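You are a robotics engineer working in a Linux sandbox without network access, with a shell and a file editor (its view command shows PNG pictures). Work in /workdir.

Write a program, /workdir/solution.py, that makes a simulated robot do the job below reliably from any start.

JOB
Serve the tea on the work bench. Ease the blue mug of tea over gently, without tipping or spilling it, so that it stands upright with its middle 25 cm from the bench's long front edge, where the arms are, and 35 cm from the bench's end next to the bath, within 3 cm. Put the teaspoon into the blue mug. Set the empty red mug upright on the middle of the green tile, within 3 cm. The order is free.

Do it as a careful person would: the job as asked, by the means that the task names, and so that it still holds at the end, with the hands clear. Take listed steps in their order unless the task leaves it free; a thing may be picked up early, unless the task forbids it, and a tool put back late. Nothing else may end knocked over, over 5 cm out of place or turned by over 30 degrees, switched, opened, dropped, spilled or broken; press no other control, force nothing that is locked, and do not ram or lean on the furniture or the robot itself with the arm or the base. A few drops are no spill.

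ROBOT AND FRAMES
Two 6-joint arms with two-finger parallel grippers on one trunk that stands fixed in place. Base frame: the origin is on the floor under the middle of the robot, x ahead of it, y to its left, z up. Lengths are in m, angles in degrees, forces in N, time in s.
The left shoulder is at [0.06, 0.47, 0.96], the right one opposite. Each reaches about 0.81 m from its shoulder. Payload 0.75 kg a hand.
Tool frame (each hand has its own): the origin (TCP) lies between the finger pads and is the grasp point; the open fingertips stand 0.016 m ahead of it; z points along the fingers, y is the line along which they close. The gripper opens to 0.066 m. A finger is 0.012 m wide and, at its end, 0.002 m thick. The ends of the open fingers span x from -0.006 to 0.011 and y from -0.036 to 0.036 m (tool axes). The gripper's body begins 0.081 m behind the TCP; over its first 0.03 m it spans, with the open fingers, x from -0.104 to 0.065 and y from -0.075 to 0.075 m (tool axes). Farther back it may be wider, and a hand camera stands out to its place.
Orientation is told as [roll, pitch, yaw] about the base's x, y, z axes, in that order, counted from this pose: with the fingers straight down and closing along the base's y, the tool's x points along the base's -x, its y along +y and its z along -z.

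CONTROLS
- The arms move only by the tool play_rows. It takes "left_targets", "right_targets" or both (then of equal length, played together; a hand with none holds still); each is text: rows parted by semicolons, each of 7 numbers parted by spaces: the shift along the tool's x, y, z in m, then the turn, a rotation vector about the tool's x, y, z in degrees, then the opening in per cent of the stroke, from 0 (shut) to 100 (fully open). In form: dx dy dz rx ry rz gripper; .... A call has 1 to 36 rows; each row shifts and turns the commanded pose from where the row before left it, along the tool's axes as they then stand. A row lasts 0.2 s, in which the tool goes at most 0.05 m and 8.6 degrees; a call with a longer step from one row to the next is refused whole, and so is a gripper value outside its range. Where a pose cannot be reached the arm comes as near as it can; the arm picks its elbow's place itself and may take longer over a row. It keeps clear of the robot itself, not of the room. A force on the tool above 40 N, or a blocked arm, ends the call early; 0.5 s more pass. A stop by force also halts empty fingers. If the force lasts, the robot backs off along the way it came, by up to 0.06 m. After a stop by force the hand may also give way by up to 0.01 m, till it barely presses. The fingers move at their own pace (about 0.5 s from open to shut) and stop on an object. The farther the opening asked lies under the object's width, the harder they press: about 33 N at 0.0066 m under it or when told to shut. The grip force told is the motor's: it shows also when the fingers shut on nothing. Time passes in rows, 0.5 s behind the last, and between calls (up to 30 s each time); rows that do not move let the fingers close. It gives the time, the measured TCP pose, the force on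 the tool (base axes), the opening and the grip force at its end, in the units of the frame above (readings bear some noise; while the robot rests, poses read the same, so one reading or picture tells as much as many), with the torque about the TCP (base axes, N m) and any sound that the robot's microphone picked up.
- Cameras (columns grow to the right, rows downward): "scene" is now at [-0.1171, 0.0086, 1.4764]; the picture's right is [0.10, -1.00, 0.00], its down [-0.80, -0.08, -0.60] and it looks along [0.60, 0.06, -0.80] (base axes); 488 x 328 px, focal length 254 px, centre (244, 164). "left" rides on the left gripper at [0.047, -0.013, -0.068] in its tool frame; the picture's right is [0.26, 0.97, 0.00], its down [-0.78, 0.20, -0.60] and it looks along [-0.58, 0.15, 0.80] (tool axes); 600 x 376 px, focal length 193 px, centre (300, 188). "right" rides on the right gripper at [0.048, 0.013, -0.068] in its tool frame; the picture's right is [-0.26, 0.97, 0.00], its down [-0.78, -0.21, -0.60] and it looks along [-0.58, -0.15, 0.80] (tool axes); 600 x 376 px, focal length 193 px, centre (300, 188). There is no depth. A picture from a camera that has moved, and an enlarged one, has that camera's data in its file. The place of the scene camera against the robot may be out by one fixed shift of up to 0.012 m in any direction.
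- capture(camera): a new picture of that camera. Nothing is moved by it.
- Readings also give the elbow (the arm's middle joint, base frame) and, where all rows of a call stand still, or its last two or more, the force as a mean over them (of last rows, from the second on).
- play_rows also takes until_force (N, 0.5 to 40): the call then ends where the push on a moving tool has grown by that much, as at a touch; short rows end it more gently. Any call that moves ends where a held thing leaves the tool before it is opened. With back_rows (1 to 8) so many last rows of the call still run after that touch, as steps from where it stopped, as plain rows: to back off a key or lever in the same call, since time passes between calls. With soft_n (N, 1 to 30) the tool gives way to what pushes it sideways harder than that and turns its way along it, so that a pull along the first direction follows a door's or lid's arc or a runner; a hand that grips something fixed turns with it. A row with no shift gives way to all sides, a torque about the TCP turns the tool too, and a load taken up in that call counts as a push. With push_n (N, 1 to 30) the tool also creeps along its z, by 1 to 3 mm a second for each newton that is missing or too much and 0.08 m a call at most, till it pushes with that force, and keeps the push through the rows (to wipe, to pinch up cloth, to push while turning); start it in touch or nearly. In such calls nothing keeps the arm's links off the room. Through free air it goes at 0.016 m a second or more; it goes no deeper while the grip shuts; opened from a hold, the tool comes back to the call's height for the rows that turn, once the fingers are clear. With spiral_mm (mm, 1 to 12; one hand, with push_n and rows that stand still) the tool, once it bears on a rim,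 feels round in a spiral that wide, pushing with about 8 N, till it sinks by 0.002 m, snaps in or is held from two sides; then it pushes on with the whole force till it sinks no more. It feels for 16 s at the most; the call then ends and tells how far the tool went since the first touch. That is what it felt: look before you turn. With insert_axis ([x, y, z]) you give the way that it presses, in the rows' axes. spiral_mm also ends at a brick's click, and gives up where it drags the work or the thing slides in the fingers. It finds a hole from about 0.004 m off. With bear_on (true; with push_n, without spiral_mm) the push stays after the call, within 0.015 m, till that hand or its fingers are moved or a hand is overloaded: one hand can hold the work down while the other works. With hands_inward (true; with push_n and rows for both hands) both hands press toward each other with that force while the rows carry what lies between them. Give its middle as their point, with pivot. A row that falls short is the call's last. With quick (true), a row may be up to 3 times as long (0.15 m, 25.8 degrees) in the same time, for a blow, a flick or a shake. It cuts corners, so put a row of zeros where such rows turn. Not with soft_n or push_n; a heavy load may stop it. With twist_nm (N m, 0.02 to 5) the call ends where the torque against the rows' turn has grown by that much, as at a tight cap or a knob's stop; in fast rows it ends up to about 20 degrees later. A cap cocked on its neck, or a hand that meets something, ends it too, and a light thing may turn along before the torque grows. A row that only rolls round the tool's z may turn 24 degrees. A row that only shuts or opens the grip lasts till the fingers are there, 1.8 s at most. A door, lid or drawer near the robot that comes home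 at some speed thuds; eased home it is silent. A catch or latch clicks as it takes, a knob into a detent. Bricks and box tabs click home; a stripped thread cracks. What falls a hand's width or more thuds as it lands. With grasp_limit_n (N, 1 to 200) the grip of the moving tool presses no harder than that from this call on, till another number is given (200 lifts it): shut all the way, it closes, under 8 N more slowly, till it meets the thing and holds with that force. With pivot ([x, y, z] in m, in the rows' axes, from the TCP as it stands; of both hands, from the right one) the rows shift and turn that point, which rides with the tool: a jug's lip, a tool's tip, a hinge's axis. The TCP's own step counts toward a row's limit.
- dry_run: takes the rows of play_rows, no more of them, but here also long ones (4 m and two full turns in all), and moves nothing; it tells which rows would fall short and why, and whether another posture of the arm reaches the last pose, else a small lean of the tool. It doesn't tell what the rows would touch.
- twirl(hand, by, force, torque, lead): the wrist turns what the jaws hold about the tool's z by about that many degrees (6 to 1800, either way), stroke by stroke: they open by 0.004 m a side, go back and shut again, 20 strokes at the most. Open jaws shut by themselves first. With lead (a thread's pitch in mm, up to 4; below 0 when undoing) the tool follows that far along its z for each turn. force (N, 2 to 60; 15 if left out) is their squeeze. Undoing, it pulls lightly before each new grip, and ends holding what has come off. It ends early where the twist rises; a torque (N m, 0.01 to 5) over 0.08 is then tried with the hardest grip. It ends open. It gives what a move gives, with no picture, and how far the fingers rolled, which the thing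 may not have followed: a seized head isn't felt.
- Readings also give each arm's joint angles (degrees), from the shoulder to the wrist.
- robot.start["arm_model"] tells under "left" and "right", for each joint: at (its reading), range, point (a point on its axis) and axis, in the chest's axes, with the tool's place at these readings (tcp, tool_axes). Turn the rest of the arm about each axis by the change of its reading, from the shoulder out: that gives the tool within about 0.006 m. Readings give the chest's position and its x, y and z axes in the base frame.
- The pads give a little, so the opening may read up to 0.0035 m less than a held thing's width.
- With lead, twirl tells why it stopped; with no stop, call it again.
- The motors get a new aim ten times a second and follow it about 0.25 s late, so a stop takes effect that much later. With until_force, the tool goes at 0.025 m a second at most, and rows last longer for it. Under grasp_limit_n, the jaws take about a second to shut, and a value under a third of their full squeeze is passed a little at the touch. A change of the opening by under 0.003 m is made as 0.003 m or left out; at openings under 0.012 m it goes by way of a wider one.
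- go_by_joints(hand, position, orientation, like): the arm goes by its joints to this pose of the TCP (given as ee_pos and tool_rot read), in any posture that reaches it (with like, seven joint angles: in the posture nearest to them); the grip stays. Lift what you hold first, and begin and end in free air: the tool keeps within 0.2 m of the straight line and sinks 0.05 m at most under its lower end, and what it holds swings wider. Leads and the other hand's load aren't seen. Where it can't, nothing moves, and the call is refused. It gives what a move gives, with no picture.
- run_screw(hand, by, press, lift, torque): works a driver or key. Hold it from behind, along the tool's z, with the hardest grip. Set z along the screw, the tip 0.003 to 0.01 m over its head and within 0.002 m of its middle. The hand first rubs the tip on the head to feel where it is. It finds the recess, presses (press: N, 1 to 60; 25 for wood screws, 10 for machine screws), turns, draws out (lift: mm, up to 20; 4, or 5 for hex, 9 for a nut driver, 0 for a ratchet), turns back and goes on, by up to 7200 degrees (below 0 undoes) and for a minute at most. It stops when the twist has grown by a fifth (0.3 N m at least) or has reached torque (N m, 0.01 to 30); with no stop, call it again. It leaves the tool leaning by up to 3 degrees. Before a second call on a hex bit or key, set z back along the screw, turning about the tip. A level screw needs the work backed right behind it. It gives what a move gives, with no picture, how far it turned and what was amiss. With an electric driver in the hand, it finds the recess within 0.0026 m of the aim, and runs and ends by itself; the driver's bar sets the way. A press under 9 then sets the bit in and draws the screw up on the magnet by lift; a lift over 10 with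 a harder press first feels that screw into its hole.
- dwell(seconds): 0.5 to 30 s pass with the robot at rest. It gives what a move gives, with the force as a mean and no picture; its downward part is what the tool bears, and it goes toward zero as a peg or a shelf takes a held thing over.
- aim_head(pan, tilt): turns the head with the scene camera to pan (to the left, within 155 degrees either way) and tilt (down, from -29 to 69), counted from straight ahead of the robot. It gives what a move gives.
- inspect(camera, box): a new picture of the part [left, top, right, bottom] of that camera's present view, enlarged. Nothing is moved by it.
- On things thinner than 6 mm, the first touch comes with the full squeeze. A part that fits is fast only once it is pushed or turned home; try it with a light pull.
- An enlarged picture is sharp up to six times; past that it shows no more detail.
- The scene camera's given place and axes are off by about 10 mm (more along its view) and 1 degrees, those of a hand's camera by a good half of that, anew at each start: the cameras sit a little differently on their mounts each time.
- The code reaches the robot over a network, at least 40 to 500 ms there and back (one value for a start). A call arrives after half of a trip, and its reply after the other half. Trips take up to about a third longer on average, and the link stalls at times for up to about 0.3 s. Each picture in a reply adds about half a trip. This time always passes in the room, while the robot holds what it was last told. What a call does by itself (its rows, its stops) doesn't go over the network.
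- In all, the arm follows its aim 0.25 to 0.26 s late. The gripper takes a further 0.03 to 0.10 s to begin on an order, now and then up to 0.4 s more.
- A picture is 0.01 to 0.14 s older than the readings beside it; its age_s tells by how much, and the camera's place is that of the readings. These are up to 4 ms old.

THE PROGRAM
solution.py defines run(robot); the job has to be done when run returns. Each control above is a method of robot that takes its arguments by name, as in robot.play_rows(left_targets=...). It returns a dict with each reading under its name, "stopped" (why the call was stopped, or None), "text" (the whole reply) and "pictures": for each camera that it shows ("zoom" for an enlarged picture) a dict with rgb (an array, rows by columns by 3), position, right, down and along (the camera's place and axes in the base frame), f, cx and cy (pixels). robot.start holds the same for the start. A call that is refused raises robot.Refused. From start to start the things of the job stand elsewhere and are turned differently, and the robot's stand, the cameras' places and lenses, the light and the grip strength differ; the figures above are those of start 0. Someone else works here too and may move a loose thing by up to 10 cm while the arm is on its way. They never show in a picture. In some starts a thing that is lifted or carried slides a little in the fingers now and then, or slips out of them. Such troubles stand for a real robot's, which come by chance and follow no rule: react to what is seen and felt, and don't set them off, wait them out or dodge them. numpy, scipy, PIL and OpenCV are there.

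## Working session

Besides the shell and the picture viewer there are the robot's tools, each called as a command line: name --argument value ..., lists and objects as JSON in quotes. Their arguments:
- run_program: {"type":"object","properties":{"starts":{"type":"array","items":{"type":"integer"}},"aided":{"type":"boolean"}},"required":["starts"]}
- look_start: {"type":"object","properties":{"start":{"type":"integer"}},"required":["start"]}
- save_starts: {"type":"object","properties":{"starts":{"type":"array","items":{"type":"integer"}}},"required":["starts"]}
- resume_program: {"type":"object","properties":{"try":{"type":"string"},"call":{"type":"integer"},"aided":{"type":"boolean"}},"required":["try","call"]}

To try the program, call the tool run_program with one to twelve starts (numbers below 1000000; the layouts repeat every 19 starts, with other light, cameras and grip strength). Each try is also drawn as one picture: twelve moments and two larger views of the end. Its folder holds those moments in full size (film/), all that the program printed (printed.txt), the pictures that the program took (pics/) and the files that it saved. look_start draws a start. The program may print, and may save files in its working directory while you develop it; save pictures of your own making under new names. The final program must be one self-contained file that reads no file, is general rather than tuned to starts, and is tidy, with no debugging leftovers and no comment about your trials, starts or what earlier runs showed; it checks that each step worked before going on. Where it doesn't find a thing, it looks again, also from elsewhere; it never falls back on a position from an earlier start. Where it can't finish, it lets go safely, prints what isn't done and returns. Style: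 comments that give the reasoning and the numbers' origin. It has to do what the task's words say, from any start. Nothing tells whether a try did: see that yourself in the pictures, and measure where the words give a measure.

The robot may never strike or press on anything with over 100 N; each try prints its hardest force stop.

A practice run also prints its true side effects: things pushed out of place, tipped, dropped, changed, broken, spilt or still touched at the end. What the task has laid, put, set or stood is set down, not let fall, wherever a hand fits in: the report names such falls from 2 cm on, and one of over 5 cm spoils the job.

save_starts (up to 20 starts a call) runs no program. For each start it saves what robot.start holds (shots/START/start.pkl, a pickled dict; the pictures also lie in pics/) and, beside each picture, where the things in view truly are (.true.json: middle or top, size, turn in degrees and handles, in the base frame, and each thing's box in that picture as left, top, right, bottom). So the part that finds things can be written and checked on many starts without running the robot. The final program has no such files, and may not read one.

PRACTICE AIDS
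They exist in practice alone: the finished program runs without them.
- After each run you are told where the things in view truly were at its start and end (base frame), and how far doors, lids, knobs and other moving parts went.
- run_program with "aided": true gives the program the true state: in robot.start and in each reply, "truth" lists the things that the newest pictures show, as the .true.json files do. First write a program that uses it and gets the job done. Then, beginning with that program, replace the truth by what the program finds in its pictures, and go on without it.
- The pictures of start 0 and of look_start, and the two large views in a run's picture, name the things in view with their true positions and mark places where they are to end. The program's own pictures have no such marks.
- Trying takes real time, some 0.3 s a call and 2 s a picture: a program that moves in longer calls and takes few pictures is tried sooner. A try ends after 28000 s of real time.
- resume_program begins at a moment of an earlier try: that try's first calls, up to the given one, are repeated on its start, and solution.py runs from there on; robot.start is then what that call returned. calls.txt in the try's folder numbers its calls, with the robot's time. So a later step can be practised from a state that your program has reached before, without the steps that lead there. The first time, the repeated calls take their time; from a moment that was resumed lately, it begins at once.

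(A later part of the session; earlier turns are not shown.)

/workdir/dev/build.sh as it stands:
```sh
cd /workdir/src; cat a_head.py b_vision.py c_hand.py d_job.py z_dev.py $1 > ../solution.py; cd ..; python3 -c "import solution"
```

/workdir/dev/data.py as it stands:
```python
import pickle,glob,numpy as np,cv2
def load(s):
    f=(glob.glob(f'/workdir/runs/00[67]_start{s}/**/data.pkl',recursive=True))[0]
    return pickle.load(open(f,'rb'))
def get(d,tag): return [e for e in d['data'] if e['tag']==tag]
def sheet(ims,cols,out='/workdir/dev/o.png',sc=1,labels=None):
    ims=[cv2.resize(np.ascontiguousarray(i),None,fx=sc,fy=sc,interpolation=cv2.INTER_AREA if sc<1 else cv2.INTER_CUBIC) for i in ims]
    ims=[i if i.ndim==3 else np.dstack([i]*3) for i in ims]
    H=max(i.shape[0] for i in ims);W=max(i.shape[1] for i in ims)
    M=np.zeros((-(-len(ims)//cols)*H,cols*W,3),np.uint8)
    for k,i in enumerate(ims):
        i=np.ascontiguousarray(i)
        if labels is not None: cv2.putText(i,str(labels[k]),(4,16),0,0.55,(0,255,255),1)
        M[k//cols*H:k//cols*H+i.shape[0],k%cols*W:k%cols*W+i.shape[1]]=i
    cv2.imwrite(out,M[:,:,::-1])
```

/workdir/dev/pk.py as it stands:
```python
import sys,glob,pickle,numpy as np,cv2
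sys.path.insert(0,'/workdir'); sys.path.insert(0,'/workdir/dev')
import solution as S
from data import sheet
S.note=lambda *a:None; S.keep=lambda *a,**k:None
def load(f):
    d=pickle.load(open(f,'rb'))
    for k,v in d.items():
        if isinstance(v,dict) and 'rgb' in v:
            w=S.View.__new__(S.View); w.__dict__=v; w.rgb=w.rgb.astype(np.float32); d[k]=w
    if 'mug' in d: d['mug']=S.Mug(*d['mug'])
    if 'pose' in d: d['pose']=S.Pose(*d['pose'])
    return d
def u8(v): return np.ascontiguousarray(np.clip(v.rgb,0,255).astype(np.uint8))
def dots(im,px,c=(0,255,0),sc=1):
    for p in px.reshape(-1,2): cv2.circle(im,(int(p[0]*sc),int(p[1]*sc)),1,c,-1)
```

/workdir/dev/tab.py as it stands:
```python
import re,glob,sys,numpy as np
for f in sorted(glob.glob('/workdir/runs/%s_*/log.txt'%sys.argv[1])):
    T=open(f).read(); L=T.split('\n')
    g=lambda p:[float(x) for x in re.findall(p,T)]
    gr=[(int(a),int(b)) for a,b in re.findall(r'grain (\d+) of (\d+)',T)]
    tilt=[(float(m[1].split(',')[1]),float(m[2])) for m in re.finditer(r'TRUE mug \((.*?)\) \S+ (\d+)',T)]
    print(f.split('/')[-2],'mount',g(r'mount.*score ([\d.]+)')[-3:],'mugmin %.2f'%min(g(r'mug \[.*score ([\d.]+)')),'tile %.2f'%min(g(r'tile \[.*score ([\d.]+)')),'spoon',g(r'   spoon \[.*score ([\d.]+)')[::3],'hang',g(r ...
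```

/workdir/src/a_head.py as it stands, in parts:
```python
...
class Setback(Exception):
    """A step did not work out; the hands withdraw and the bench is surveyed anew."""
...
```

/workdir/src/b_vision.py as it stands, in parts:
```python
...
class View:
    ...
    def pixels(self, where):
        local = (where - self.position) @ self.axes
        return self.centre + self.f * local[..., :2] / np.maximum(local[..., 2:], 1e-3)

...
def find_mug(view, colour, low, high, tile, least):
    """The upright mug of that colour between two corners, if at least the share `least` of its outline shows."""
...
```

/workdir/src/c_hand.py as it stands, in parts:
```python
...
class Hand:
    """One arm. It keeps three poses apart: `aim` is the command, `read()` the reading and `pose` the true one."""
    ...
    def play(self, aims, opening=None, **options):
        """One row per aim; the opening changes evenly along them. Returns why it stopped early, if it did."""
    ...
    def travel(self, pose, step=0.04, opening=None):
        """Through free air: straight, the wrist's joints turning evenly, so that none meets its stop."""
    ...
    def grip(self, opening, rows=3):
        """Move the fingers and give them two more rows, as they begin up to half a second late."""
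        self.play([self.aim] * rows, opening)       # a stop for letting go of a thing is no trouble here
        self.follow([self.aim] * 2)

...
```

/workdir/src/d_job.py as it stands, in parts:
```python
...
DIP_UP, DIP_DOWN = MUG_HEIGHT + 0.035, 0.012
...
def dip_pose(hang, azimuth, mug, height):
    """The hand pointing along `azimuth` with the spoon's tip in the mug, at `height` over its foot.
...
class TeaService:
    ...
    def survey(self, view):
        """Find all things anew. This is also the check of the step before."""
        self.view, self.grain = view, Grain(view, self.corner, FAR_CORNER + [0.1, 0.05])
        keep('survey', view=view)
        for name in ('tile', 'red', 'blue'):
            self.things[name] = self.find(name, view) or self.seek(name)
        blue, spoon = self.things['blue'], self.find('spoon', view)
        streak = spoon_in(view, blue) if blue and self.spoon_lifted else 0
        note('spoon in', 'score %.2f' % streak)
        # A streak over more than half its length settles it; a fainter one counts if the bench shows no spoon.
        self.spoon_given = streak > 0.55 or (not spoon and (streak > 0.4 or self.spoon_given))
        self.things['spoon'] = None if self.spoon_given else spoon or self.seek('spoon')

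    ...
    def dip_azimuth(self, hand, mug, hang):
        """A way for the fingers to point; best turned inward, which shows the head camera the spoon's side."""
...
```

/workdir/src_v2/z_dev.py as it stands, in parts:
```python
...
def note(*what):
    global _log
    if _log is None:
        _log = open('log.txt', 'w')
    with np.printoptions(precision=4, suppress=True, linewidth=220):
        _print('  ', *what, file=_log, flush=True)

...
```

run_program --starts '[100,101,102,103,104,105,106,107,108,109,110,111]' --aided true

```text
start 100: the program ran to its end; ended at 163 s after 112 calls; force stops 0; side effects: none; picture: runs/017_start100/film.png
truly, at the start (base frame, m): mug middle [0.451, 0.101, 0.907], turned 180.0 degrees; work bench top [0.59, 0.42, 0.86], turned 180.0 degrees; teaspoon middle [0.456, -0.175, 0.867], turned 10.0 degrees; mug middle [0.356, 0.202, 0.907], turned 180.0 degrees; wall tile middle [0.52, 0.25, 0.863], turned 180.0 degrees; roller wheel middle [0.485, -0.28, 0.881], turned to 0.0 degrees (shut 0.0, open 360.0); thread tape middle [0.64, 0.18, 0.868], turned 180.0 degrees
truly, at the end (base frame, m): mug middle [0.44, -0.079, 0.907], turned 164.0 degrees; work bench top [0.59, 0.42, 0.86], turned 180.0 degrees; teaspoon middle [0.465, -0.073, 0.926], turned -109.0 degrees; mug middle [0.514, 0.244, 0.914], turned -161.0 degrees; wall tile middle [0.52, 0.25, 0.863], turned 180.0 degrees; levelling wedge middle [0.56, 0.545, 0.868], turned 180.0 degrees; roller wheel middle [0.485, -0.28, 0.881], turned to 0.0 degrees (shut 0.0, open 360.0); carpenter's pencil middle [0.58, 0.59, 0.863], turned 180.0 degrees; stud finder middle [0.55, 0.69, 0.874], turned -90.0 degrees
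truly, parts that move: roller wheel turns from 0 (shut) to 360 (open) degrees: 0 at the start, 0 to 0 on the way, 0 at the end; stud finder button slides from 0 (shut) to 3 (open) mm: -0 at the start, -0 to -0 on the way, -0 at the end; sealant gun trigger turns from 0 (shut) to 19 (open) degrees: -0 at the start, -0 to -0 on the way, -0 at the end; heat gun switch turns from 0 (shut) to 50 (open) degrees: -0 at the start, -0 to -0 on the way, -0 at the end; sprayer pump slides from 0 (shut) to 55 (open) mm: -0 at the start, -0 to -0 on the way, -0 at the end
The tea is served.

start 101: the program ran to its end; ended at 145 s after 109 calls; force stops 0; side effects: none; picture: runs/017_start101/film.png
truly, at the start (base frame, m): mug middle [0.444, 0.018, 0.907], turned 180.0 degrees; work bench top [0.64, 0.37, 0.86], turned 180.0 degrees; teaspoon middle [0.417, -0.319, 0.867], turned 99.0 degrees; mug middle [0.424, 0.24, 0.907], turned 180.0 degrees; wall tile middle [0.57, 0.2, 0.863], turned 180.0 degrees; roller wheel middle [0.535, -0.33, 0.881], turned to 0.0 degrees (shut 0.0, open 360.0)
truly, at the end (base frame, m): mug middle [0.49, -0.131, 0.907], turned -172.0 degrees; work bench top [0.64, 0.37, 0.86], turned 180.0 degrees; mug middle [0.566, 0.197, 0.914], turned 180.0 degrees; wall tile middle [0.57, 0.2, 0.863], turned 180.0 degrees; roller wheel middle [0.535, -0.33, 0.881], turned to 0.0 degrees (shut 0.0, open 360.0); levelling wedge middle [0.61, 0.495, 0.868], turned 180.0 degrees
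truly, parts that move: roller wheel turns from 0 (shut) to 360 (open) degrees: 0 at the start, 0 to 0 on the way, 0 at the end; stud finder button slides from 0 (shut) to 3 (open) mm: -0 at the start, -0 to -0 on the way, -0 at the end; sealant gun trigger turns from 0 (shut) to 19 (open) degrees: -0 at the start, -0 to -0 on the way, -0 at the end; sprayer pump slides from 0 (shut) to 55 (open) mm: -0 at the start, -0 to -0 on the way, -0 at the end; board screw 3 slides from 0 (shut) to 20 (open) mm: 0 at the start, 0 to 0 on the way, 0 at the end; heat gun switch turns from 0 (shut) to 50 (open) degrees: -0 at the start, -0 to -0 on the way, -0 at the end
The tea is served.

start 102: the program ran to its end; ended at 146 s after 107 calls; force stops 0; side effects: none; picture: runs/017_start102/film.png
truly, at the start (base frame, m): mug middle [0.424, -0.124, 0.907], turned 180.0 degrees; work bench top [0.64, 0.32, 0.86], turned 180.0 degrees; teaspoon middle [0.362, -0.393, 0.867], turned -86.0 degrees; mug middle [0.399, 0.147, 0.907], turned 180.0 degrees; wall tile middle [0.57, 0.15, 0.863], turned 180.0 degrees; stud finder button middle [0.592, 0.59, 0.891], slid to -0.0 (shut 0.0, open 0.003); levelling wedge middle [0.61, 0.445, 0.868], turned 180.0 degrees; stud finder middle [0.6, 0.59, 0.874], turned -90.0 degrees; carpenter's pencil middle [0.63, 0.49, 0.863], turned 180.0 degrees; damp meter middle [0.596, 0.69, 0.874], turned -90.0 degrees; roller wheel middle [0.535, -0.38, 0.881], turned to 0.0 degrees (shut 0.0, open 360.0)
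truly, at the end (base frame, m): mug middle [0.491, -0.187, 0.907], turned -179.0 degrees; work bench top [0.64, 0.32, 0.86], turned 180.0 degrees; teaspoon middle [0.523, -0.169, 0.931], turned -113.0 degrees; mug middle [0.564, 0.145, 0.914], turned -169.0 degrees; wall tile middle [0.57, 0.15, 0.863], turned 180.0 degrees; roller wheel middle [0.535, -0.38, 0.881], turned to 0.0 degrees (shut 0.0, open 360.0); levelling wedge middle [0.61, 0.445, 0.868], turned 180.0 degrees; stud finder middle [0.6, 0.59, 0.874], turned -90.0 degrees
truly, parts that move: stud finder button slides from 0 (shut) to 3 (open) mm: -0 at the start, -0 to -0 on the way, -0 at the end; roller wheel turns from 0 (shut) to 360 (open) degrees: 0 at the start, 0 to 0 on the way, 0 at the end; damp meter button slides from 0 (shut) to 3 (open) mm: -0 at the start, -0 to -0 on the way, -0 at the end; board screw 4 slides from 0 (shut) to 20 (open) mm: 0 at the start, 0 to 0 on the way, 0 at the end; sealant gun trigger turns from 0 (shut) to 19 (open) degrees: -0 at the start, -0 to -0 on the way, -0 at the end; sprayer pump slides from 0 (shut) to 55 (open) mm: -0 at the start, -0 to -0 on the way, -0 at the end
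The tea is served.

start 103: the program ran to its end; ended at 215 s after 126 calls; force stops 0; side effects: none; picture: runs/017_start103/film.png
truly, at the start (base frame, m): mug middle [0.404, 0.0, 0.907], turned 180.0 degrees; work bench top [0.59, 0.32, 0.86], turned -180.0 degrees; teaspoon middle [0.288, -0.203, 0.867], turned 132.0 degrees; mug middle [0.348, 0.33, 0.907], turned 180.0 degrees; wall tile middle [0.426, 0.166, 0.863], turned 109.0 degrees; roller wheel middle [0.485, -0.38, 0.881], turned to 0.0 degrees (shut 0.0, open 360.0)
truly, at the end (base frame, m): mug middle [0.441, -0.18, 0.907], turned -178.0 degrees; work bench top [0.59, 0.32, 0.86], turned -180.0 degrees; teaspoon middle [0.467, -0.162, 0.93], turned -81.0 degrees; mug middle [0.427, 0.161, 0.914], turned 168.0 degrees; wall tile middle [0.426, 0.166, 0.863], turned 109.0 degrees; roller wheel middle [0.485, -0.38, 0.881], turned to 0.0 degrees (shut 0.0, open 360.0); stud finder button middle [0.542, 0.59, 0.891], slid to -0.0 (shut 0.0, open 0.003); levelling wedge middle [0.56, 0.445, 0.868], turned -180.0 degrees; stud finder middle [0.55, 0.59, 0.874], turned -90.0 degrees; damp meter button middle [0.542, 0.69, 0.891], slid to -0.0 (shut 0.0, open 0.003); carpenter's pencil middle [0.58, 0.49, 0.863], turned -180.0 degrees; damp meter middle [0.546, 0.69, 0.874], turned -90.0 degrees; seam roller middle [0.571, -0.392, 0.875], turned 180.0 degrees
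truly, parts that move: roller wheel turns from 0 (shut) to 360 (open) degrees: 0 at the start, 0 to 0 on the way, 0 at the end; stud finder button slides from 0 (shut) to 3 (open) mm: -0 at the start, -0 to -0 on the way, -0 at the end; damp meter button slides from 0 (shut) to 3 (open) mm: -0 at the start, -0 to -0 on the way, -0 at the end; board screw 4 slides from 0 (shut) to 20 (open) mm: 0 at the start, 0 to 0 on the way, 0 at the end; board screw 3 slides from 0 (shut) to 20 (open) mm: 0 at the start, 0 to 0 on the way, 0 at the end; sealant gun trigger turns from 0 (shut) to 19 (open) degrees: -0 at the start, -0 to -0 on the way, -0 at the end; sprayer pump slides from 0 (shut) to 55 (open) mm: -0 at the start, -0 to -0 on the way, -0 at the end
Setback: the teaspoon is not where it was
The tea is served.

start 104: the program ran to its end; ended at 144 s after 109 calls; force stops 0; side effects: none; picture: runs/017_start104/film.png
truly, at the start (base frame, m): mug middle [0.466, 0.08, 0.907], turned 180.0 degrees; work bench top [0.64, 0.42, 0.86], turned 180.0 degrees; teaspoon middle [0.462, -0.283, 0.867], turned 113.0 degrees; mug middle [0.412, 0.413, 0.907], turned 180.0 degrees; wall tile middle [0.497, 0.251, 0.863], turned -53.0 degrees; roller wheel middle [0.535, -0.28, 0.881], turned to 0.0 degrees (shut 0.0, open 360.0)
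truly, at the end (base frame, m): mug middle [0.492, -0.076, 0.907], turned 150.0 degrees; work bench top [0.64, 0.42, 0.86], turned 180.0 degrees; teaspoon middle [0.515, -0.064, 0.931], turned -104.0 degrees; mug middle [0.491, 0.247, 0.914], turned 164.0 degrees; wall tile middle [0.497, 0.251, 0.863], turned -53.0 degrees; roller wheel middle [0.535, -0.28, 0.881], turned to 0.0 degrees (shut 0.0, open 360.0); levelling wedge middle [0.61, 0.545, 0.868], turned 180.0 degrees
truly, parts that move: roller wheel turns from 0 (shut) to 360 (open) degrees: 0 at the start, 0 to 0 on the way, 0 at the end; stud finder button slides from 0 (shut) to 3 (open) mm: -0 at the start, -0 to -0 on the way, -0 at the end; damp meter button slides from 0 (shut) to 3 (open) mm: -0 at the start, -0 to -0 on the way, -0 at the end; sealant gun trigger turns from 0 (shut) to 19 (open) degrees: -0 at the start, -0 to -0 on the way, -0 at the end; heat gun switch turns from 0 (shut) to 50 (open) degrees: -0 at the start, -0 to -0 on the way, -0 at the end; sprayer pump slides from 0 (shut) to 55 (open) mm: -0 at the start, -0 to -0 on the way, -0 at the end
The tea is served.

start 105: the program ran to its end; ended at 161 s after 115 calls; force stops 0; side effects: none; picture: runs/017_start105/film.png
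truly, at the start (base frame, m): mug middle [0.451, 0.118, 0.907], turned 180.0 degrees; work bench top [0.69, 0.37, 0.86], turned 180.0 degrees; teaspoon middle [0.396, -0.353, 0.867], turned -25.0 degrees; mug middle [0.38, 0.344, 0.907], turned 180.0 degrees; wall tile middle [0.62, 0.2, 0.863], turned 180.0 degrees
truly, at the end (base frame, m): mug middle [0.539, -0.12, 0.907], turned 132.0 degrees; work bench top [0.69, 0.37, 0.86], turned 180.0 degrees; teaspoon middle [0.563, -0.116, 0.931], turned -113.0 degrees; mug middle [0.612, 0.198, 0.914], turned 176.0 degrees; wall tile middle [0.62, 0.2, 0.863], turned 180.0 degrees; roller wheel middle [0.585, -0.33, 0.881], turned to 0.0 degrees (shut 0.0, open 360.0)
truly, parts that move: roller wheel turns from 0 (shut) to 360 (open) degrees: 0 at the start, 0 to 0 on the way, 0 at the end; stud finder button slides from 0 (shut) to 3 (open) mm: -0 at the start, -0 to -0 on the way, -0 at the end; damp meter button slides from 0 (shut) to 3 (open) mm: -0 at the start, -0 to -0 on the way, -0 at the end; sealant gun trigger turns from 0 (shut) to 19 (open) degrees: -0 at the start, -0 to -0 on the way, -0 at the end; sprayer pump slides from 0 (shut) to 55 (open) mm: -0 at the start, -0 to -0 on the way, -0 at the end; heat gun switch turns from 0 (shut) to 50 (open) degrees: -0 at the start, -0 to -0 on the way, -0 at the end
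The tea is served.

start 106: the program ran to its end; ended at 164 s after 127 calls; force stops 0; side effects: none; picture: runs/017_start106/film.png
truly, at the start (base frame, m): mug middle [0.409, -0.075, 0.907], turned 180.0 degrees; work bench top [0.64, 0.37, 0.86], turned 180.0 degrees; teaspoon middle [0.367, -0.242, 0.867], turned 133.0 degrees; mug middle [0.361, 0.158, 0.907], turned 180.0 degrees; wall tile middle [0.57, 0.2, 0.863], turned 180.0 degrees; roller wheel middle [0.535, -0.33, 0.881], turned to 0.0 degrees (shut 0.0, open 360.0)
truly, at the end (base frame, m): mug middle [0.491, -0.13, 0.907], turned -179.0 degrees; work bench top [0.64, 0.37, 0.86], turned 180.0 degrees; mug middle [0.57, 0.193, 0.914], turned -148.0 degrees; wall tile middle [0.57, 0.2, 0.863], turned 180.0 degrees; roller wheel middle [0.535, -0.33, 0.881], turned to 0.0 degrees (shut 0.0, open 360.0); levelling wedge middle [0.61, 0.495, 0.868], turned 180.0 degrees
truly, parts that move: roller wheel turns from 0 (shut) to 360 (open) degrees: 0 at the start, 0 to 0 on the way, 0 at the end; stud finder button slides from 0 (shut) to 3 (open) mm: -0 at the start, -0 to -0 on the way, -0 at the end; sealant gun trigger turns from 0 (shut) to 19 (open) degrees: -0 at the start, -0 to -0 on the way, -0 at the end; sprayer pump slides from 0 (shut) to 55 (open) mm: -0 at the start, -0 to -0 on the way, -0 at the end; heat gun switch turns from 0 (shut) to 50 (open) degrees: -0 at the start, -0 to -0 on the way, -0 at the end
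Setback: the red mug is not where it was
The tea is served.

start 107: the program ran to its end; ended at 134 s after 108 calls; force stops 0; side effects: none; picture: runs/017_start107/film.png
truly, at the start (base frame, m): mug middle [0.444, -0.002, 0.907], turned 180.0 degrees; work bench top [0.59, 0.37, 0.86], turned 180.0 degrees; teaspoon middle [0.356, -0.269, 0.867], turned 5.0 degrees; mug middle [0.352, 0.139, 0.907], turned 180.0 degrees; wall tile middle [0.52, 0.2, 0.863], turned 180.0 degrees; roller wheel middle [0.485, -0.33, 0.881], turned to 0.0 degrees (shut 0.0, open 360.0)
truly, at the end (base frame, m): mug middle [0.44, -0.137, 0.907], turned -178.0 degrees; work bench top [0.59, 0.37, 0.86], turned 180.0 degrees; teaspoon middle [0.47, -0.119, 0.93], turned -107.0 degrees; mug middle [0.516, 0.198, 0.914], turned -161.0 degrees; wall tile middle [0.52, 0.2, 0.863], turned 180.0 degrees; roller wheel middle [0.485, -0.33, 0.881], turned to 0.0 degrees (shut 0.0, open 360.0); levelling wedge middle [0.56, 0.495, 0.868], turned 180.0 degrees; carpenter's pencil middle [0.58, 0.54, 0.863], turned 180.0 degrees; stud finder middle [0.55, 0.64, 0.874], turned -90.0 degrees
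truly, parts that move: roller wheel turns from 0 (shut) to 360 (open) degrees: 0 at the start, 0 to 0 on the way, 0 at the end; stud finder button slides from 0 (shut) to 3 (open) mm: -0 at the start, -0 to -0 on the way, -0 at the end; damp meter button slides from 0 (shut) to 3 (open) mm: -0 at the start, -0 to -0 on the way, -0 at the end; sealant gun trigger turns from 0 (shut) to 19 (open) degrees: -0 at the start, -0 to -0 on the way, -0 at the end; board screw 4 slides from 0 (shut) to 20 (open) mm: 0 at the start, 0 to 0 on the way, 0 at the end; sprayer pump slides from 0 (shut) to 55 (open) mm: -0 at the start, -0 to -0 on the way, -0 at the end; heat gun switch turns from 0 (shut) to 50 (open) degrees: -0 at the start, -0 to -0 on the way, -0 at the end
The tea is served.

start 108: the program ran to its end; ended at 134 s after 107 calls; force stops 0; side effects: none; picture: runs/017_start108/film.png
truly, at the start (base frame, m): mug middle [0.348, -0.106, 0.907], turned 180.0 degrees; work bench top [0.59, 0.32, 0.86], turned 180.0 degrees; teaspoon middle [0.357, -0.32, 0.867], turned 80.0 degrees; mug middle [0.279, 0.161, 0.907], turned 180.0 degrees; wall tile middle [0.485, 0.073, 0.863], turned -102.0 degrees; roller wheel middle [0.485, -0.38, 0.881], turned to 0.0 degrees (shut 0.0, open 360.0)
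truly, at the end (base frame, m): mug middle [0.441, -0.182, 0.907], turned -178.0 degrees; work bench top [0.59, 0.32, 0.86], turned 180.0 degrees; mug middle [0.487, 0.067, 0.914], turned -168.0 degrees; wall tile middle [0.485, 0.073, 0.863], turned -102.0 degrees; roller wheel middle [0.485, -0.38, 0.881], turned to 0.0 degrees (shut 0.0, open 360.0); levelling wedge middle [0.56, 0.445, 0.868], turned 180.0 degrees; stud finder middle [0.55, 0.59, 0.874], turned -90.0 degrees; carpenter's pencil middle [0.58, 0.49, 0.863], turned 180.0 degrees; damp meter middle [0.546, 0.69, 0.874], turned -90.0 degrees; seam roller middle [0.571, -0.392, 0.875], turned 180.0 degrees
truly, parts that move: roller wheel turns from 0 (shut) to 360 (open) degrees: 0 at the start, 0 to 0 on the way, 0 at the end; stud finder button slides from 0 (shut) to 3 (open) mm: -0 at the start, -0 to -0 on the way, -0 at the end; damp meter button slides from 0 (shut) to 3 (open) mm: -0 at the start, -0 to -0 on the way, -0 at the end; sealant gun trigger turns from 0 (shut) to 19 (open) degrees: -0 at the start, -0 to -0 on the way, -0 at the end; sprayer pump slides from 0 (shut) to 55 (open) mm: -0 at the start, -0 to -0 on the way, -0 at the end
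The tea is served.

start 109: the program ran to its end; ended at 192 s after 116 calls; force stops 0; side effects: none; picture: runs/017_start109/film.png
truly, at the start (base frame, m): mug middle [0.376, 0.053, 0.907], turned 180.0 degrees; work bench top [0.59, 0.37, 0.86], turned -180.0 degrees; teaspoon middle [0.298, -0.228, 0.867], turned 158.0 degrees; mug middle [0.337, 0.386, 0.907], turned -180.0 degrees; wall tile middle [0.52, 0.2, 0.863], turned -180.0 degrees; roller wheel middle [0.485, -0.33, 0.881], turned to 0.0 degrees (shut 0.0, open 360.0)
truly, at the end (base frame, m): mug middle [0.441, -0.128, 0.907], turned -178.0 degrees; work bench top [0.59, 0.37, 0.86], turned -180.0 degrees; teaspoon middle [0.47, -0.11, 0.93], turned -105.0 degrees; mug middle [0.514, 0.203, 0.914], turned 166.0 degrees; wall tile middle [0.52, 0.2, 0.863], turned -180.0 degrees; roller wheel middle [0.485, -0.33, 0.881], turned to 0.0 degrees (shut 0.0, open 360.0); stud finder button middle [0.542, 0.64, 0.891], slid to -0.0 (shut 0.0, open 0.003); levelling wedge middle [0.56, 0.495, 0.868], turned -180.0 degrees; carpenter's pencil middle [0.58, 0.54, 0.863], turned -180.0 degrees; stud finder middle [0.55, 0.64, 0.874], turned -90.0 degrees; damp meter button middle [0.542, 0.74, 0.891], slid to -0.0 (shut 0.0, open 0.003)
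truly, parts that move: roller wheel turns from 0 (shut) to 360 (open) degrees: 0 at the start, 0 to 0 on the way, 0 at the end; damp meter button slides from 0 (shut) to 3 (open) mm: -0 at the start, -0 to -0 on the way, -0 at the end; stud finder button slides from 0 (shut) to 3 (open) mm: -0 at the start, -0 to -0 on the way, -0 at the end; sealant gun trigger turns from 0 (shut) to 19 (open) degrees: -0 at the start, -0 to -0 on the way, -0 at the end; sprayer pump slides from 0 (shut) to 55 (open) mm: -0 at the start, -0 to -0 on the way, -0 at the end
The tea is served.

start 110: the program ran to its end; ended at 170 s after 127 calls; force stops 0; side effects: none; picture: runs/017_start110/film.png
truly, at the start (base frame, m): mug middle [0.422, 0.098, 0.907], turned 180.0 degrees; work bench top [0.59, 0.42, 0.86], turned -180.0 degrees; teaspoon middle [0.323, -0.064, 0.867], turned -78.0 degrees; mug middle [0.335, 0.369, 0.907], turned 180.0 degrees; wall tile middle [0.449, 0.231, 0.863], turned 3.0 degrees; roller wheel middle [0.485, -0.28, 0.881], turned to 0.0 degrees (shut 0.0, open 360.0); thread tape middle [0.64, 0.18, 0.868], turned -180.0 degrees
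truly, at the end (base frame, m): mug middle [0.44, -0.074, 0.907], turned 163.0 degrees; work bench top [0.59, 0.42, 0.86], turned -180.0 degrees; teaspoon middle [0.476, -0.086, 0.93], turned 166.0 degrees; mug middle [0.44, 0.23, 0.914], turned 156.0 degrees; wall tile middle [0.449, 0.231, 0.863], turned 3.0 degrees; levelling wedge middle [0.56, 0.545, 0.868], turned -180.0 degrees; roller wheel middle [0.485, -0.28, 0.881], turned to 0.0 degrees (shut 0.0, open 360.0); carpenter's pencil middle [0.58, 0.59, 0.863], turned -180.0 degrees; stud finder middle [0.55, 0.69, 0.874], turned -90.0 degrees
truly, parts that move: roller wheel turns from 0 (shut) to 360 (open) degrees: 0 at the start, 0 to 0 on the way, 0 at the end; stud finder button slides from 0 (shut) to 3 (open) mm: -0 at the start, -0 to -0 on the way, -0 at the end; damp meter button slides from 0 (shut) to 3 (open) mm: -0 at the start, -0 to -0 on the way, -0 at the end; sealant gun trigger turns from 0 (shut) to 19 (open) degrees: -0 at the start, -0 to -0 on the way, -0 at the end; sprayer pump slides from 0 (shut) to 55 (open) mm: -0 at the start, -0 to -0 on the way, -0 at the end
Setback: the red mug is not where it was
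The tea is served.

start 111: the program ran to its end; ended at 157 s after 107 calls; force stops 0; side effects: none; picture: runs/017_start111/film.png
truly, at the start (base frame, m): mug middle [0.377, 0.044, 0.907], turned 180.0 degrees; work bench top [0.59, 0.47, 0.86], turned -180.0 degrees; teaspoon middle [0.298, -0.137, 0.867], turned 157.0 degrees; mug middle [0.29, 0.328, 0.907], turned 180.0 degrees; wall tile middle [0.449, 0.338, 0.863], turned -10.0 degrees; roller wheel middle [0.485, -0.23, 0.881], turned to 0.0 degrees (shut 0.0, open 360.0); thread tape middle [0.64, 0.23, 0.868], turned -180.0 degrees
truly, at the end (base frame, m): mug middle [0.44, -0.03, 0.907], turned -180.0 degrees; work bench top [0.59, 0.47, 0.86], turned -180.0 degrees; teaspoon middle [0.465, -0.01, 0.93], turned -98.0 degrees; mug middle [0.449, 0.342, 0.914], turned -171.0 degrees; wall tile middle [0.449, 0.338, 0.863], turned -10.0 degrees; levelling wedge middle [0.56, 0.595, 0.868], turned -180.0 degrees; roller wheel middle [0.485, -0.23, 0.881], turned to 0.0 degrees (shut 0.0, open 360.0); carpenter's pencil middle [0.58, 0.64, 0.863], turned -180.0 degrees
truly, parts that move: roller wheel turns from 0 (shut) to 360 (open) degrees: 0 at the start, 0 to 0 on the way, 0 at the end; stud finder button slides from 0 (shut) to 3 (open) mm: -0 at the start, -0 to -0 on the way, -0 at the end; sealant gun trigger turns from 0 (shut) to 19 (open) degrees: -0 at the start, -0 to -0 on the way, -0 at the end; board screw 2 slides from 0 (shut) to 20 (open) mm: 0 at the start, 0 to 0 on the way, 0 at the end; sprayer pump slides from 0 (shut) to 55 (open) mm: -0 at the start, -0 to -0 on the way, -0 at the end
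The tea is served.
```

```bash
cd /workdir; python3 dev/tab.py 017; cd dev; cat > t_end.py <<'E'
from pk import *
ims=[];lab=[]
for d in sorted(glob.glob(f'../runs/{sys.argv[1]}_*')):
    v=load(sorted(glob.glob(d+'/survey_*.pkl'))[-1])['view']
    m=S.find_mug(v,'blue',np.array([.3,-.3]),np.array([.6,.3]),None,.35)
    c=v.pixels(m.at+.08*S.UP).astype(int)
    ims.append(u8(v)[c[1]-80:c[1]+70,c[0]-65:c[0]+65]); lab.append(d[-3:])
sheet(ims,12,labels=lab,sc=1)
E
python3 t_end.py 017
```

```text
017_start100 mount [1.0, 0.98] mugmin 0.37 tile 0.49 spoon [0.82, 0.77, 0.3] hang [0.73] in [0.8, 0.87] grain (76, 77) nog 0 tilt 0.0 
017_start101 mount [0.99, 0.96] mugmin 0.47 tile 0.70 spoon [0.72, 0.57, 0.28] hang [0.64] in [0.72] grain (43, 48) nog 0 tilt 1.0 
017_start102 mount [1.0, 0.97] mugmin 0.49 tile 0.77 spoon [0.62, 0.68, 0.31] hang [0.63] in [0.76] grain (34, 44) nog 0 tilt 2.0 
017_start103 mount [0.81, 0.81, 0.81] mugmin 0.42 tile 0.71 spoon [0.85, 0.13, 0.48, 0.29] hang [0.62] in [0.45] grain (36, 37) nog 0 tilt 5.0 
017_start104 mount [0.96, 0.95] mugmin 0.40 tile 0.44 spoon [0.78, 0.69, 0.27] hang [0.59] in [0.79] grain (69, 84) nog 0 tilt 2.0 
017_start105 mount [1.0, 0.97] mugmin 0.35 tile 0.54 spoon [0.62, 0.59, 0.29] hang [0.56] in [0.78] grain (33, 45) nog 0 tilt 4.0 
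017_start106 mount [0.99, 1.0] mugmin 0.32 tile 0.78 spoon [0.85, 0.85, 0.48] hang [0.59] in [0.81] grain (52, 56) nog 0 tilt 3.0 
017_start107 mount [0.98, 0.88, 0.94] mugmin 0.47 tile 0.72 spoon [0.84, 0.84, 0.3] hang [0.4] in [0.77] grain (53, 66) nog 0 tilt 2.0 
017_start108 mount [0.95, 1.0] mugmin 0.38 tile 0.79 spoon [0.74, 0.66, 0.33] hang [0.46] in [0.76] grain (31, 38) nog 0 tilt 5.0 
017_start109 mount [0.98, 0.98] mugmin 0.46 tile 0.78 spoon [0.82, 0.51, 0.28] hang [0.53, 0.59] in [0.7] grain (33, 35) nog 0 tilt 0.0 
017_start110 mount [0.94] mugmin 0.39 tile 0.58 spoon [0.77, 0.82, 0.47] hang [] in [0.69, 0.78] grain (94, 94) nog 0 tilt 2.0 
017_start111 mount [0.97, 0.98] mugmin 0.43 tile 0.65 spoon [0.82, 0.63, 0.27] hang [0.64] in [0.79] grain (40, 44) nog 0 tilt 3.0 
```

View /workdir/dev/o.png

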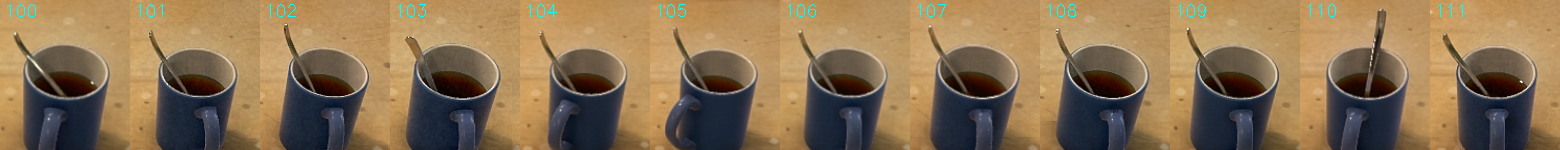

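```bash
cd /workdir; sed -i 's/(streak > 0.4 or self.spoon_given)/(streak > 0.35 or self.spoon_given)/' src/d_job.py; cat > dev/slip_test.py <<'E'

_follow, _dip, _state = Hand.follow, TeaService.dip, dict(red=0, spoon=0)
def _f(self, aims, opening=None):
    if self.side == 'left' and 0.003 < self.width < 0.0055 and len(aims) == 7 and self.opening == 0:
        _state['red'] += 1
        if _state['red'] == 2:
            note('INJECT red drop')
            self.play(aims[:3], 25); self.play([aims[2]] * 2, 25); self.play(aims[3:5], 0); self.opening = 0
            return _follow(self, [self.aim] * 3)
    return _follow(self, aims, opening)
def _d(self, hand, hang):
    _state['spoon'] += 1
    if _state['spoon'] == 1:
        note('INJECT lay back')
        hand.travel(dip_pose(hang, self.dip_azimuth(hand, self.things['blue'], hang), self.things['blue'], DIP_UP), 0.03)
        raise Setback('injected')
    if _state['spoon'] == 2:
        note('INJECT spoon drop')
        hand.play([hand.aim] * 2, 25); hand.play([hand.aim] * 3, 25); hand.grip(0)
    return _dip(self, hand, hang)
Hand.follow, TeaService.dip = _f, _d
E
sh dev/build.sh ../dev/slip_test.py
```

```text
(no output)
```

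run_program --starts '[3,10,12]' --aided true

```text
start 3: the program ran to its end; ended at 337 s after 235 calls; force stops 0; side effects: none; picture: runs/018_start3/film.png
truly, at the start (base frame, m): mug middle [0.416, 0.029, 0.907], turned 180.0 degrees; work bench top [0.64, 0.37, 0.86], turned 180.0 degrees; teaspoon middle [0.434, -0.295, 0.867], turned -112.0 degrees; mug middle [0.383, 0.194, 0.907], turned 180.0 degrees; wall tile middle [0.53, 0.198, 0.863], turned 179.0 degrees; roller wheel middle [0.535, -0.33, 0.881], turned to 0.0 degrees (shut 0.0, open 360.0)
truly, at the end (base frame, m): mug middle [0.493, -0.129, 0.907], turned -178.0 degrees; work bench top [0.64, 0.37, 0.86], turned 180.0 degrees; mug middle [0.417, 0.196, 0.909], turned 174.0 degrees; wall tile middle [0.53, 0.198, 0.863], turned 179.0 degrees; roller wheel middle [0.535, -0.33, 0.881], turned to 0.0 degrees (shut 0.0, open 360.0); levelling wedge middle [0.61, 0.495, 0.868], turned 180.0 degrees
truly, parts that move: roller wheel turns from 0 (shut) to 360 (open) degrees: 0 at the start, 0 to 0 on the way, 0 at the end; stud finder button slides from 0 (shut) to 3 (open) mm: -0 at the start, -0 to -0 on the way, -0 at the end; sealant gun trigger turns from 0 (shut) to 19 (open) degrees: -0 at the start, -0 to -0 on the way, -0 at the end; sprayer pump slides from 0 (shut) to 55 (open) mm: -0 at the start, -0 to -0 on the way, -0 at the end; heat gun switch turns from 0 (shut) to 50 (open) degrees: -0 at the start, -0 to -0 on the way, -0 at the end
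Setback: the red mug has slipped from the fingers
Setback: the red mug is not where it was
Setback: the red mug is not where it was
Setback: injected
Setback: the teaspoon has slipped from the fingers
Setback: the red mug is not where it was
Setback: the red mug is not where it was
Setback: the red mug is not where it was
Not done: the red mug on the middle of the tile

start 10: the program ran to its end; ended at 247 s after 182 calls; force stops 0; side effects: snap tile was pushed out of place; ptfe was pushed out of place; picture: runs/018_start10/film.png
truly, at the start (base frame, m): mug middle [0.451, 0.118, 0.907], turned 180.0 degrees; work bench top [0.69, 0.37, 0.86], turned 180.0 degrees; teaspoon middle [0.396, -0.353, 0.867], turned -25.0 degrees; mug middle [0.38, 0.344, 0.907], turned 180.0 degrees; wall tile middle [0.62, 0.2, 0.863], turned 180.0 degrees
truly, at the end (base frame, m): mug middle [0.54, -0.119, 0.907], turned 120.0 degrees; work bench top [0.69, 0.37, 0.86], turned 180.0 degrees; teaspoon middle [0.556, -0.114, 0.931], turned -113.0 degrees; mug middle [0.561, 0.211, 0.907], turned -145.0 degrees; wall tile middle [0.692, 0.172, 0.863], turned 178.0 degrees; roller wheel middle [0.585, -0.33, 0.881], turned to 0.0 degrees (shut 0.0, open 360.0)
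truly, parts that move: roller wheel turns from 0 (shut) to 360 (open) degrees: 0 at the start, 0 to 0 on the way, 0 at the end; stud finder button slides from 0 (shut) to 3 (open) mm: -0 at the start, -0 to -0 on the way, -0 at the end; damp meter button slides from 0 (shut) to 3 (open) mm: -0 at the start, -0 to -0 on the way, -0 at the end; sealant gun trigger turns from 0 (shut) to 19 (open) degrees: -0 at the start, -0 to -0 on the way, -0 at the end; sprayer pump slides from 0 (shut) to 55 (open) mm: -0 at the start, -0 to -0 on the way, -0 at the end
Setback: injected
Setback: the teaspoon has slipped from the fingers
Not done: the red mug on the middle of the tile

start 12: the program ran to its end; ended at 386 s after 300 calls; force stops 0; side effects: none; picture: runs/018_start12/film.png
truly, at the start (base frame, m): mug middle [0.444, -0.002, 0.907], turned 180.0 degrees; work bench top [0.59, 0.37, 0.86], turned -180.0 degrees; teaspoon middle [0.356, -0.269, 0.867], turned 5.0 degrees; mug middle [0.352, 0.139, 0.907], turned 180.0 degrees; wall tile middle [0.52, 0.2, 0.863], turned -180.0 degrees; roller wheel middle [0.485, -0.33, 0.881], turned to 0.0 degrees (shut 0.0, open 360.0)
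truly, at the end (base frame, m): mug middle [0.442, -0.132, 0.907], turned 180.0 degrees; work bench top [0.59, 0.37, 0.86], turned -180.0 degrees; teaspoon middle [0.471, -0.114, 0.93], turned -113.0 degrees; mug middle [0.519, 0.196, 0.914], turned -167.0 degrees; wall tile middle [0.52, 0.2, 0.863], turned 180.0 degrees; roller wheel middle [0.485, -0.33, 0.881], turned to 0.0 degrees (shut 0.0, open 360.0); levelling wedge middle [0.56, 0.495, 0.868], turned -180.0 degrees; carpenter's pencil middle [0.58, 0.54, 0.863], turned -180.0 degrees; stud finder middle [0.55, 0.64, 0.874], turned -90.0 degrees
truly, parts that move: roller wheel turns from 0 (shut) to 360 (open) degrees: 0 at the start, 0 to 0 on the way, 0 at the end; stud finder button slides from 0 (shut) to 3 (open) mm: -0 at the start, -0 to -0 on the way, -0 at the end; damp meter button slides from 0 (shut) to 3 (open) mm: -0 at the start, -0 to -0 on the way, -0 at the end; board screw 4 slides from 0 (shut) to 20 (open) mm: 0 at the start, 0 to 0 on the way, 0 at the end; sealant gun trigger turns from 0 (shut) to 19 (open) degrees: -0 at the start, -0 to -0 on the way, -0 at the end; board screw 3 slides from 0 (shut) to 20 (open) mm: 0 at the start, 0 to 0 on the way, 0 at the end; sprayer pump slides from 0 (shut) to 55 (open) mm: -0 at the start, -0 to -0 on the way, -0 at the end
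Setback: the red mug is not where it was
Setback: the red mug has slipped from the fingers
Setback: injected
Setback: the right hand was stopped in row 6 (right hand): the held thing left the tool; the commanded pose is now the measured one
Setback: the right hand was stopped in row 6 (right hand): the held thing left the tool; the commanded pose is now the measured one
Setback: the right hand was stopped in row 4 (right hand): the held thing left the tool; the commanded pose is now the measured one
Setback: the teaspoon has slipped from the fingers
The tea is served.
```

```bash
cd /workdir; ls; ls runs | tail -20; wc -l src/*.py; cat dev/slip_test.py
```

```text
dev
pics
runs
shots
solution.py
src
src_v1
src_v2
start0
015_start15
015_start17
015_start18
016_start1
016_start7
017_start100
017_start101
017_start102
017_start103
017_start104
017_start105
017_start106
017_start107
017_start108
017_start109
017_start110
017_start111
018_start10
018_start12
018_start3
  125 src/a_head.py
  458 src/b_vision.py
  236 src/c_hand.py
  514 src/d_job.py
   50 src/z_dev.py
 1383 total

_follow, _dip, _state = Hand.follow, TeaService.dip, dict(red=0, spoon=0)
def _f(self, aims, opening=None):
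    if self.side == 'left' and 0.003 < self.width < 0.0055 and len(aims) == 7 and self.opening == 0:
        _state['red'] += 1
        if _state['red'] == 2:
            note('INJECT red drop')
            self.play(aims[:3], 25); self.play([aims[2]] * 2, 25); self.play(aims[3:5], 0); self.opening = 0
            return _follow(self, [self.aim] * 3)
    return _follow(self, aims, opening)
def _d(self, hand, hang):
    _state['spoon'] += 1
    if _state['spoon'] == 1:
        note('INJECT lay back')
        hand.travel(dip_pose(hang, self.dip_azimuth(hand, self.things['blue'], hang), self.things['blue'], DIP_UP), 0.03)
        raise Setback('injected')
    if _state['spoon'] == 2:
        note('INJECT spoon drop')
        hand.play([hand.aim] * 2, 25); hand.play([hand.aim] * 3, 25); hand.grip(0)
    return _dip(self, hand, hang)
Hand.follow, TeaService.dip = _f, _d
```

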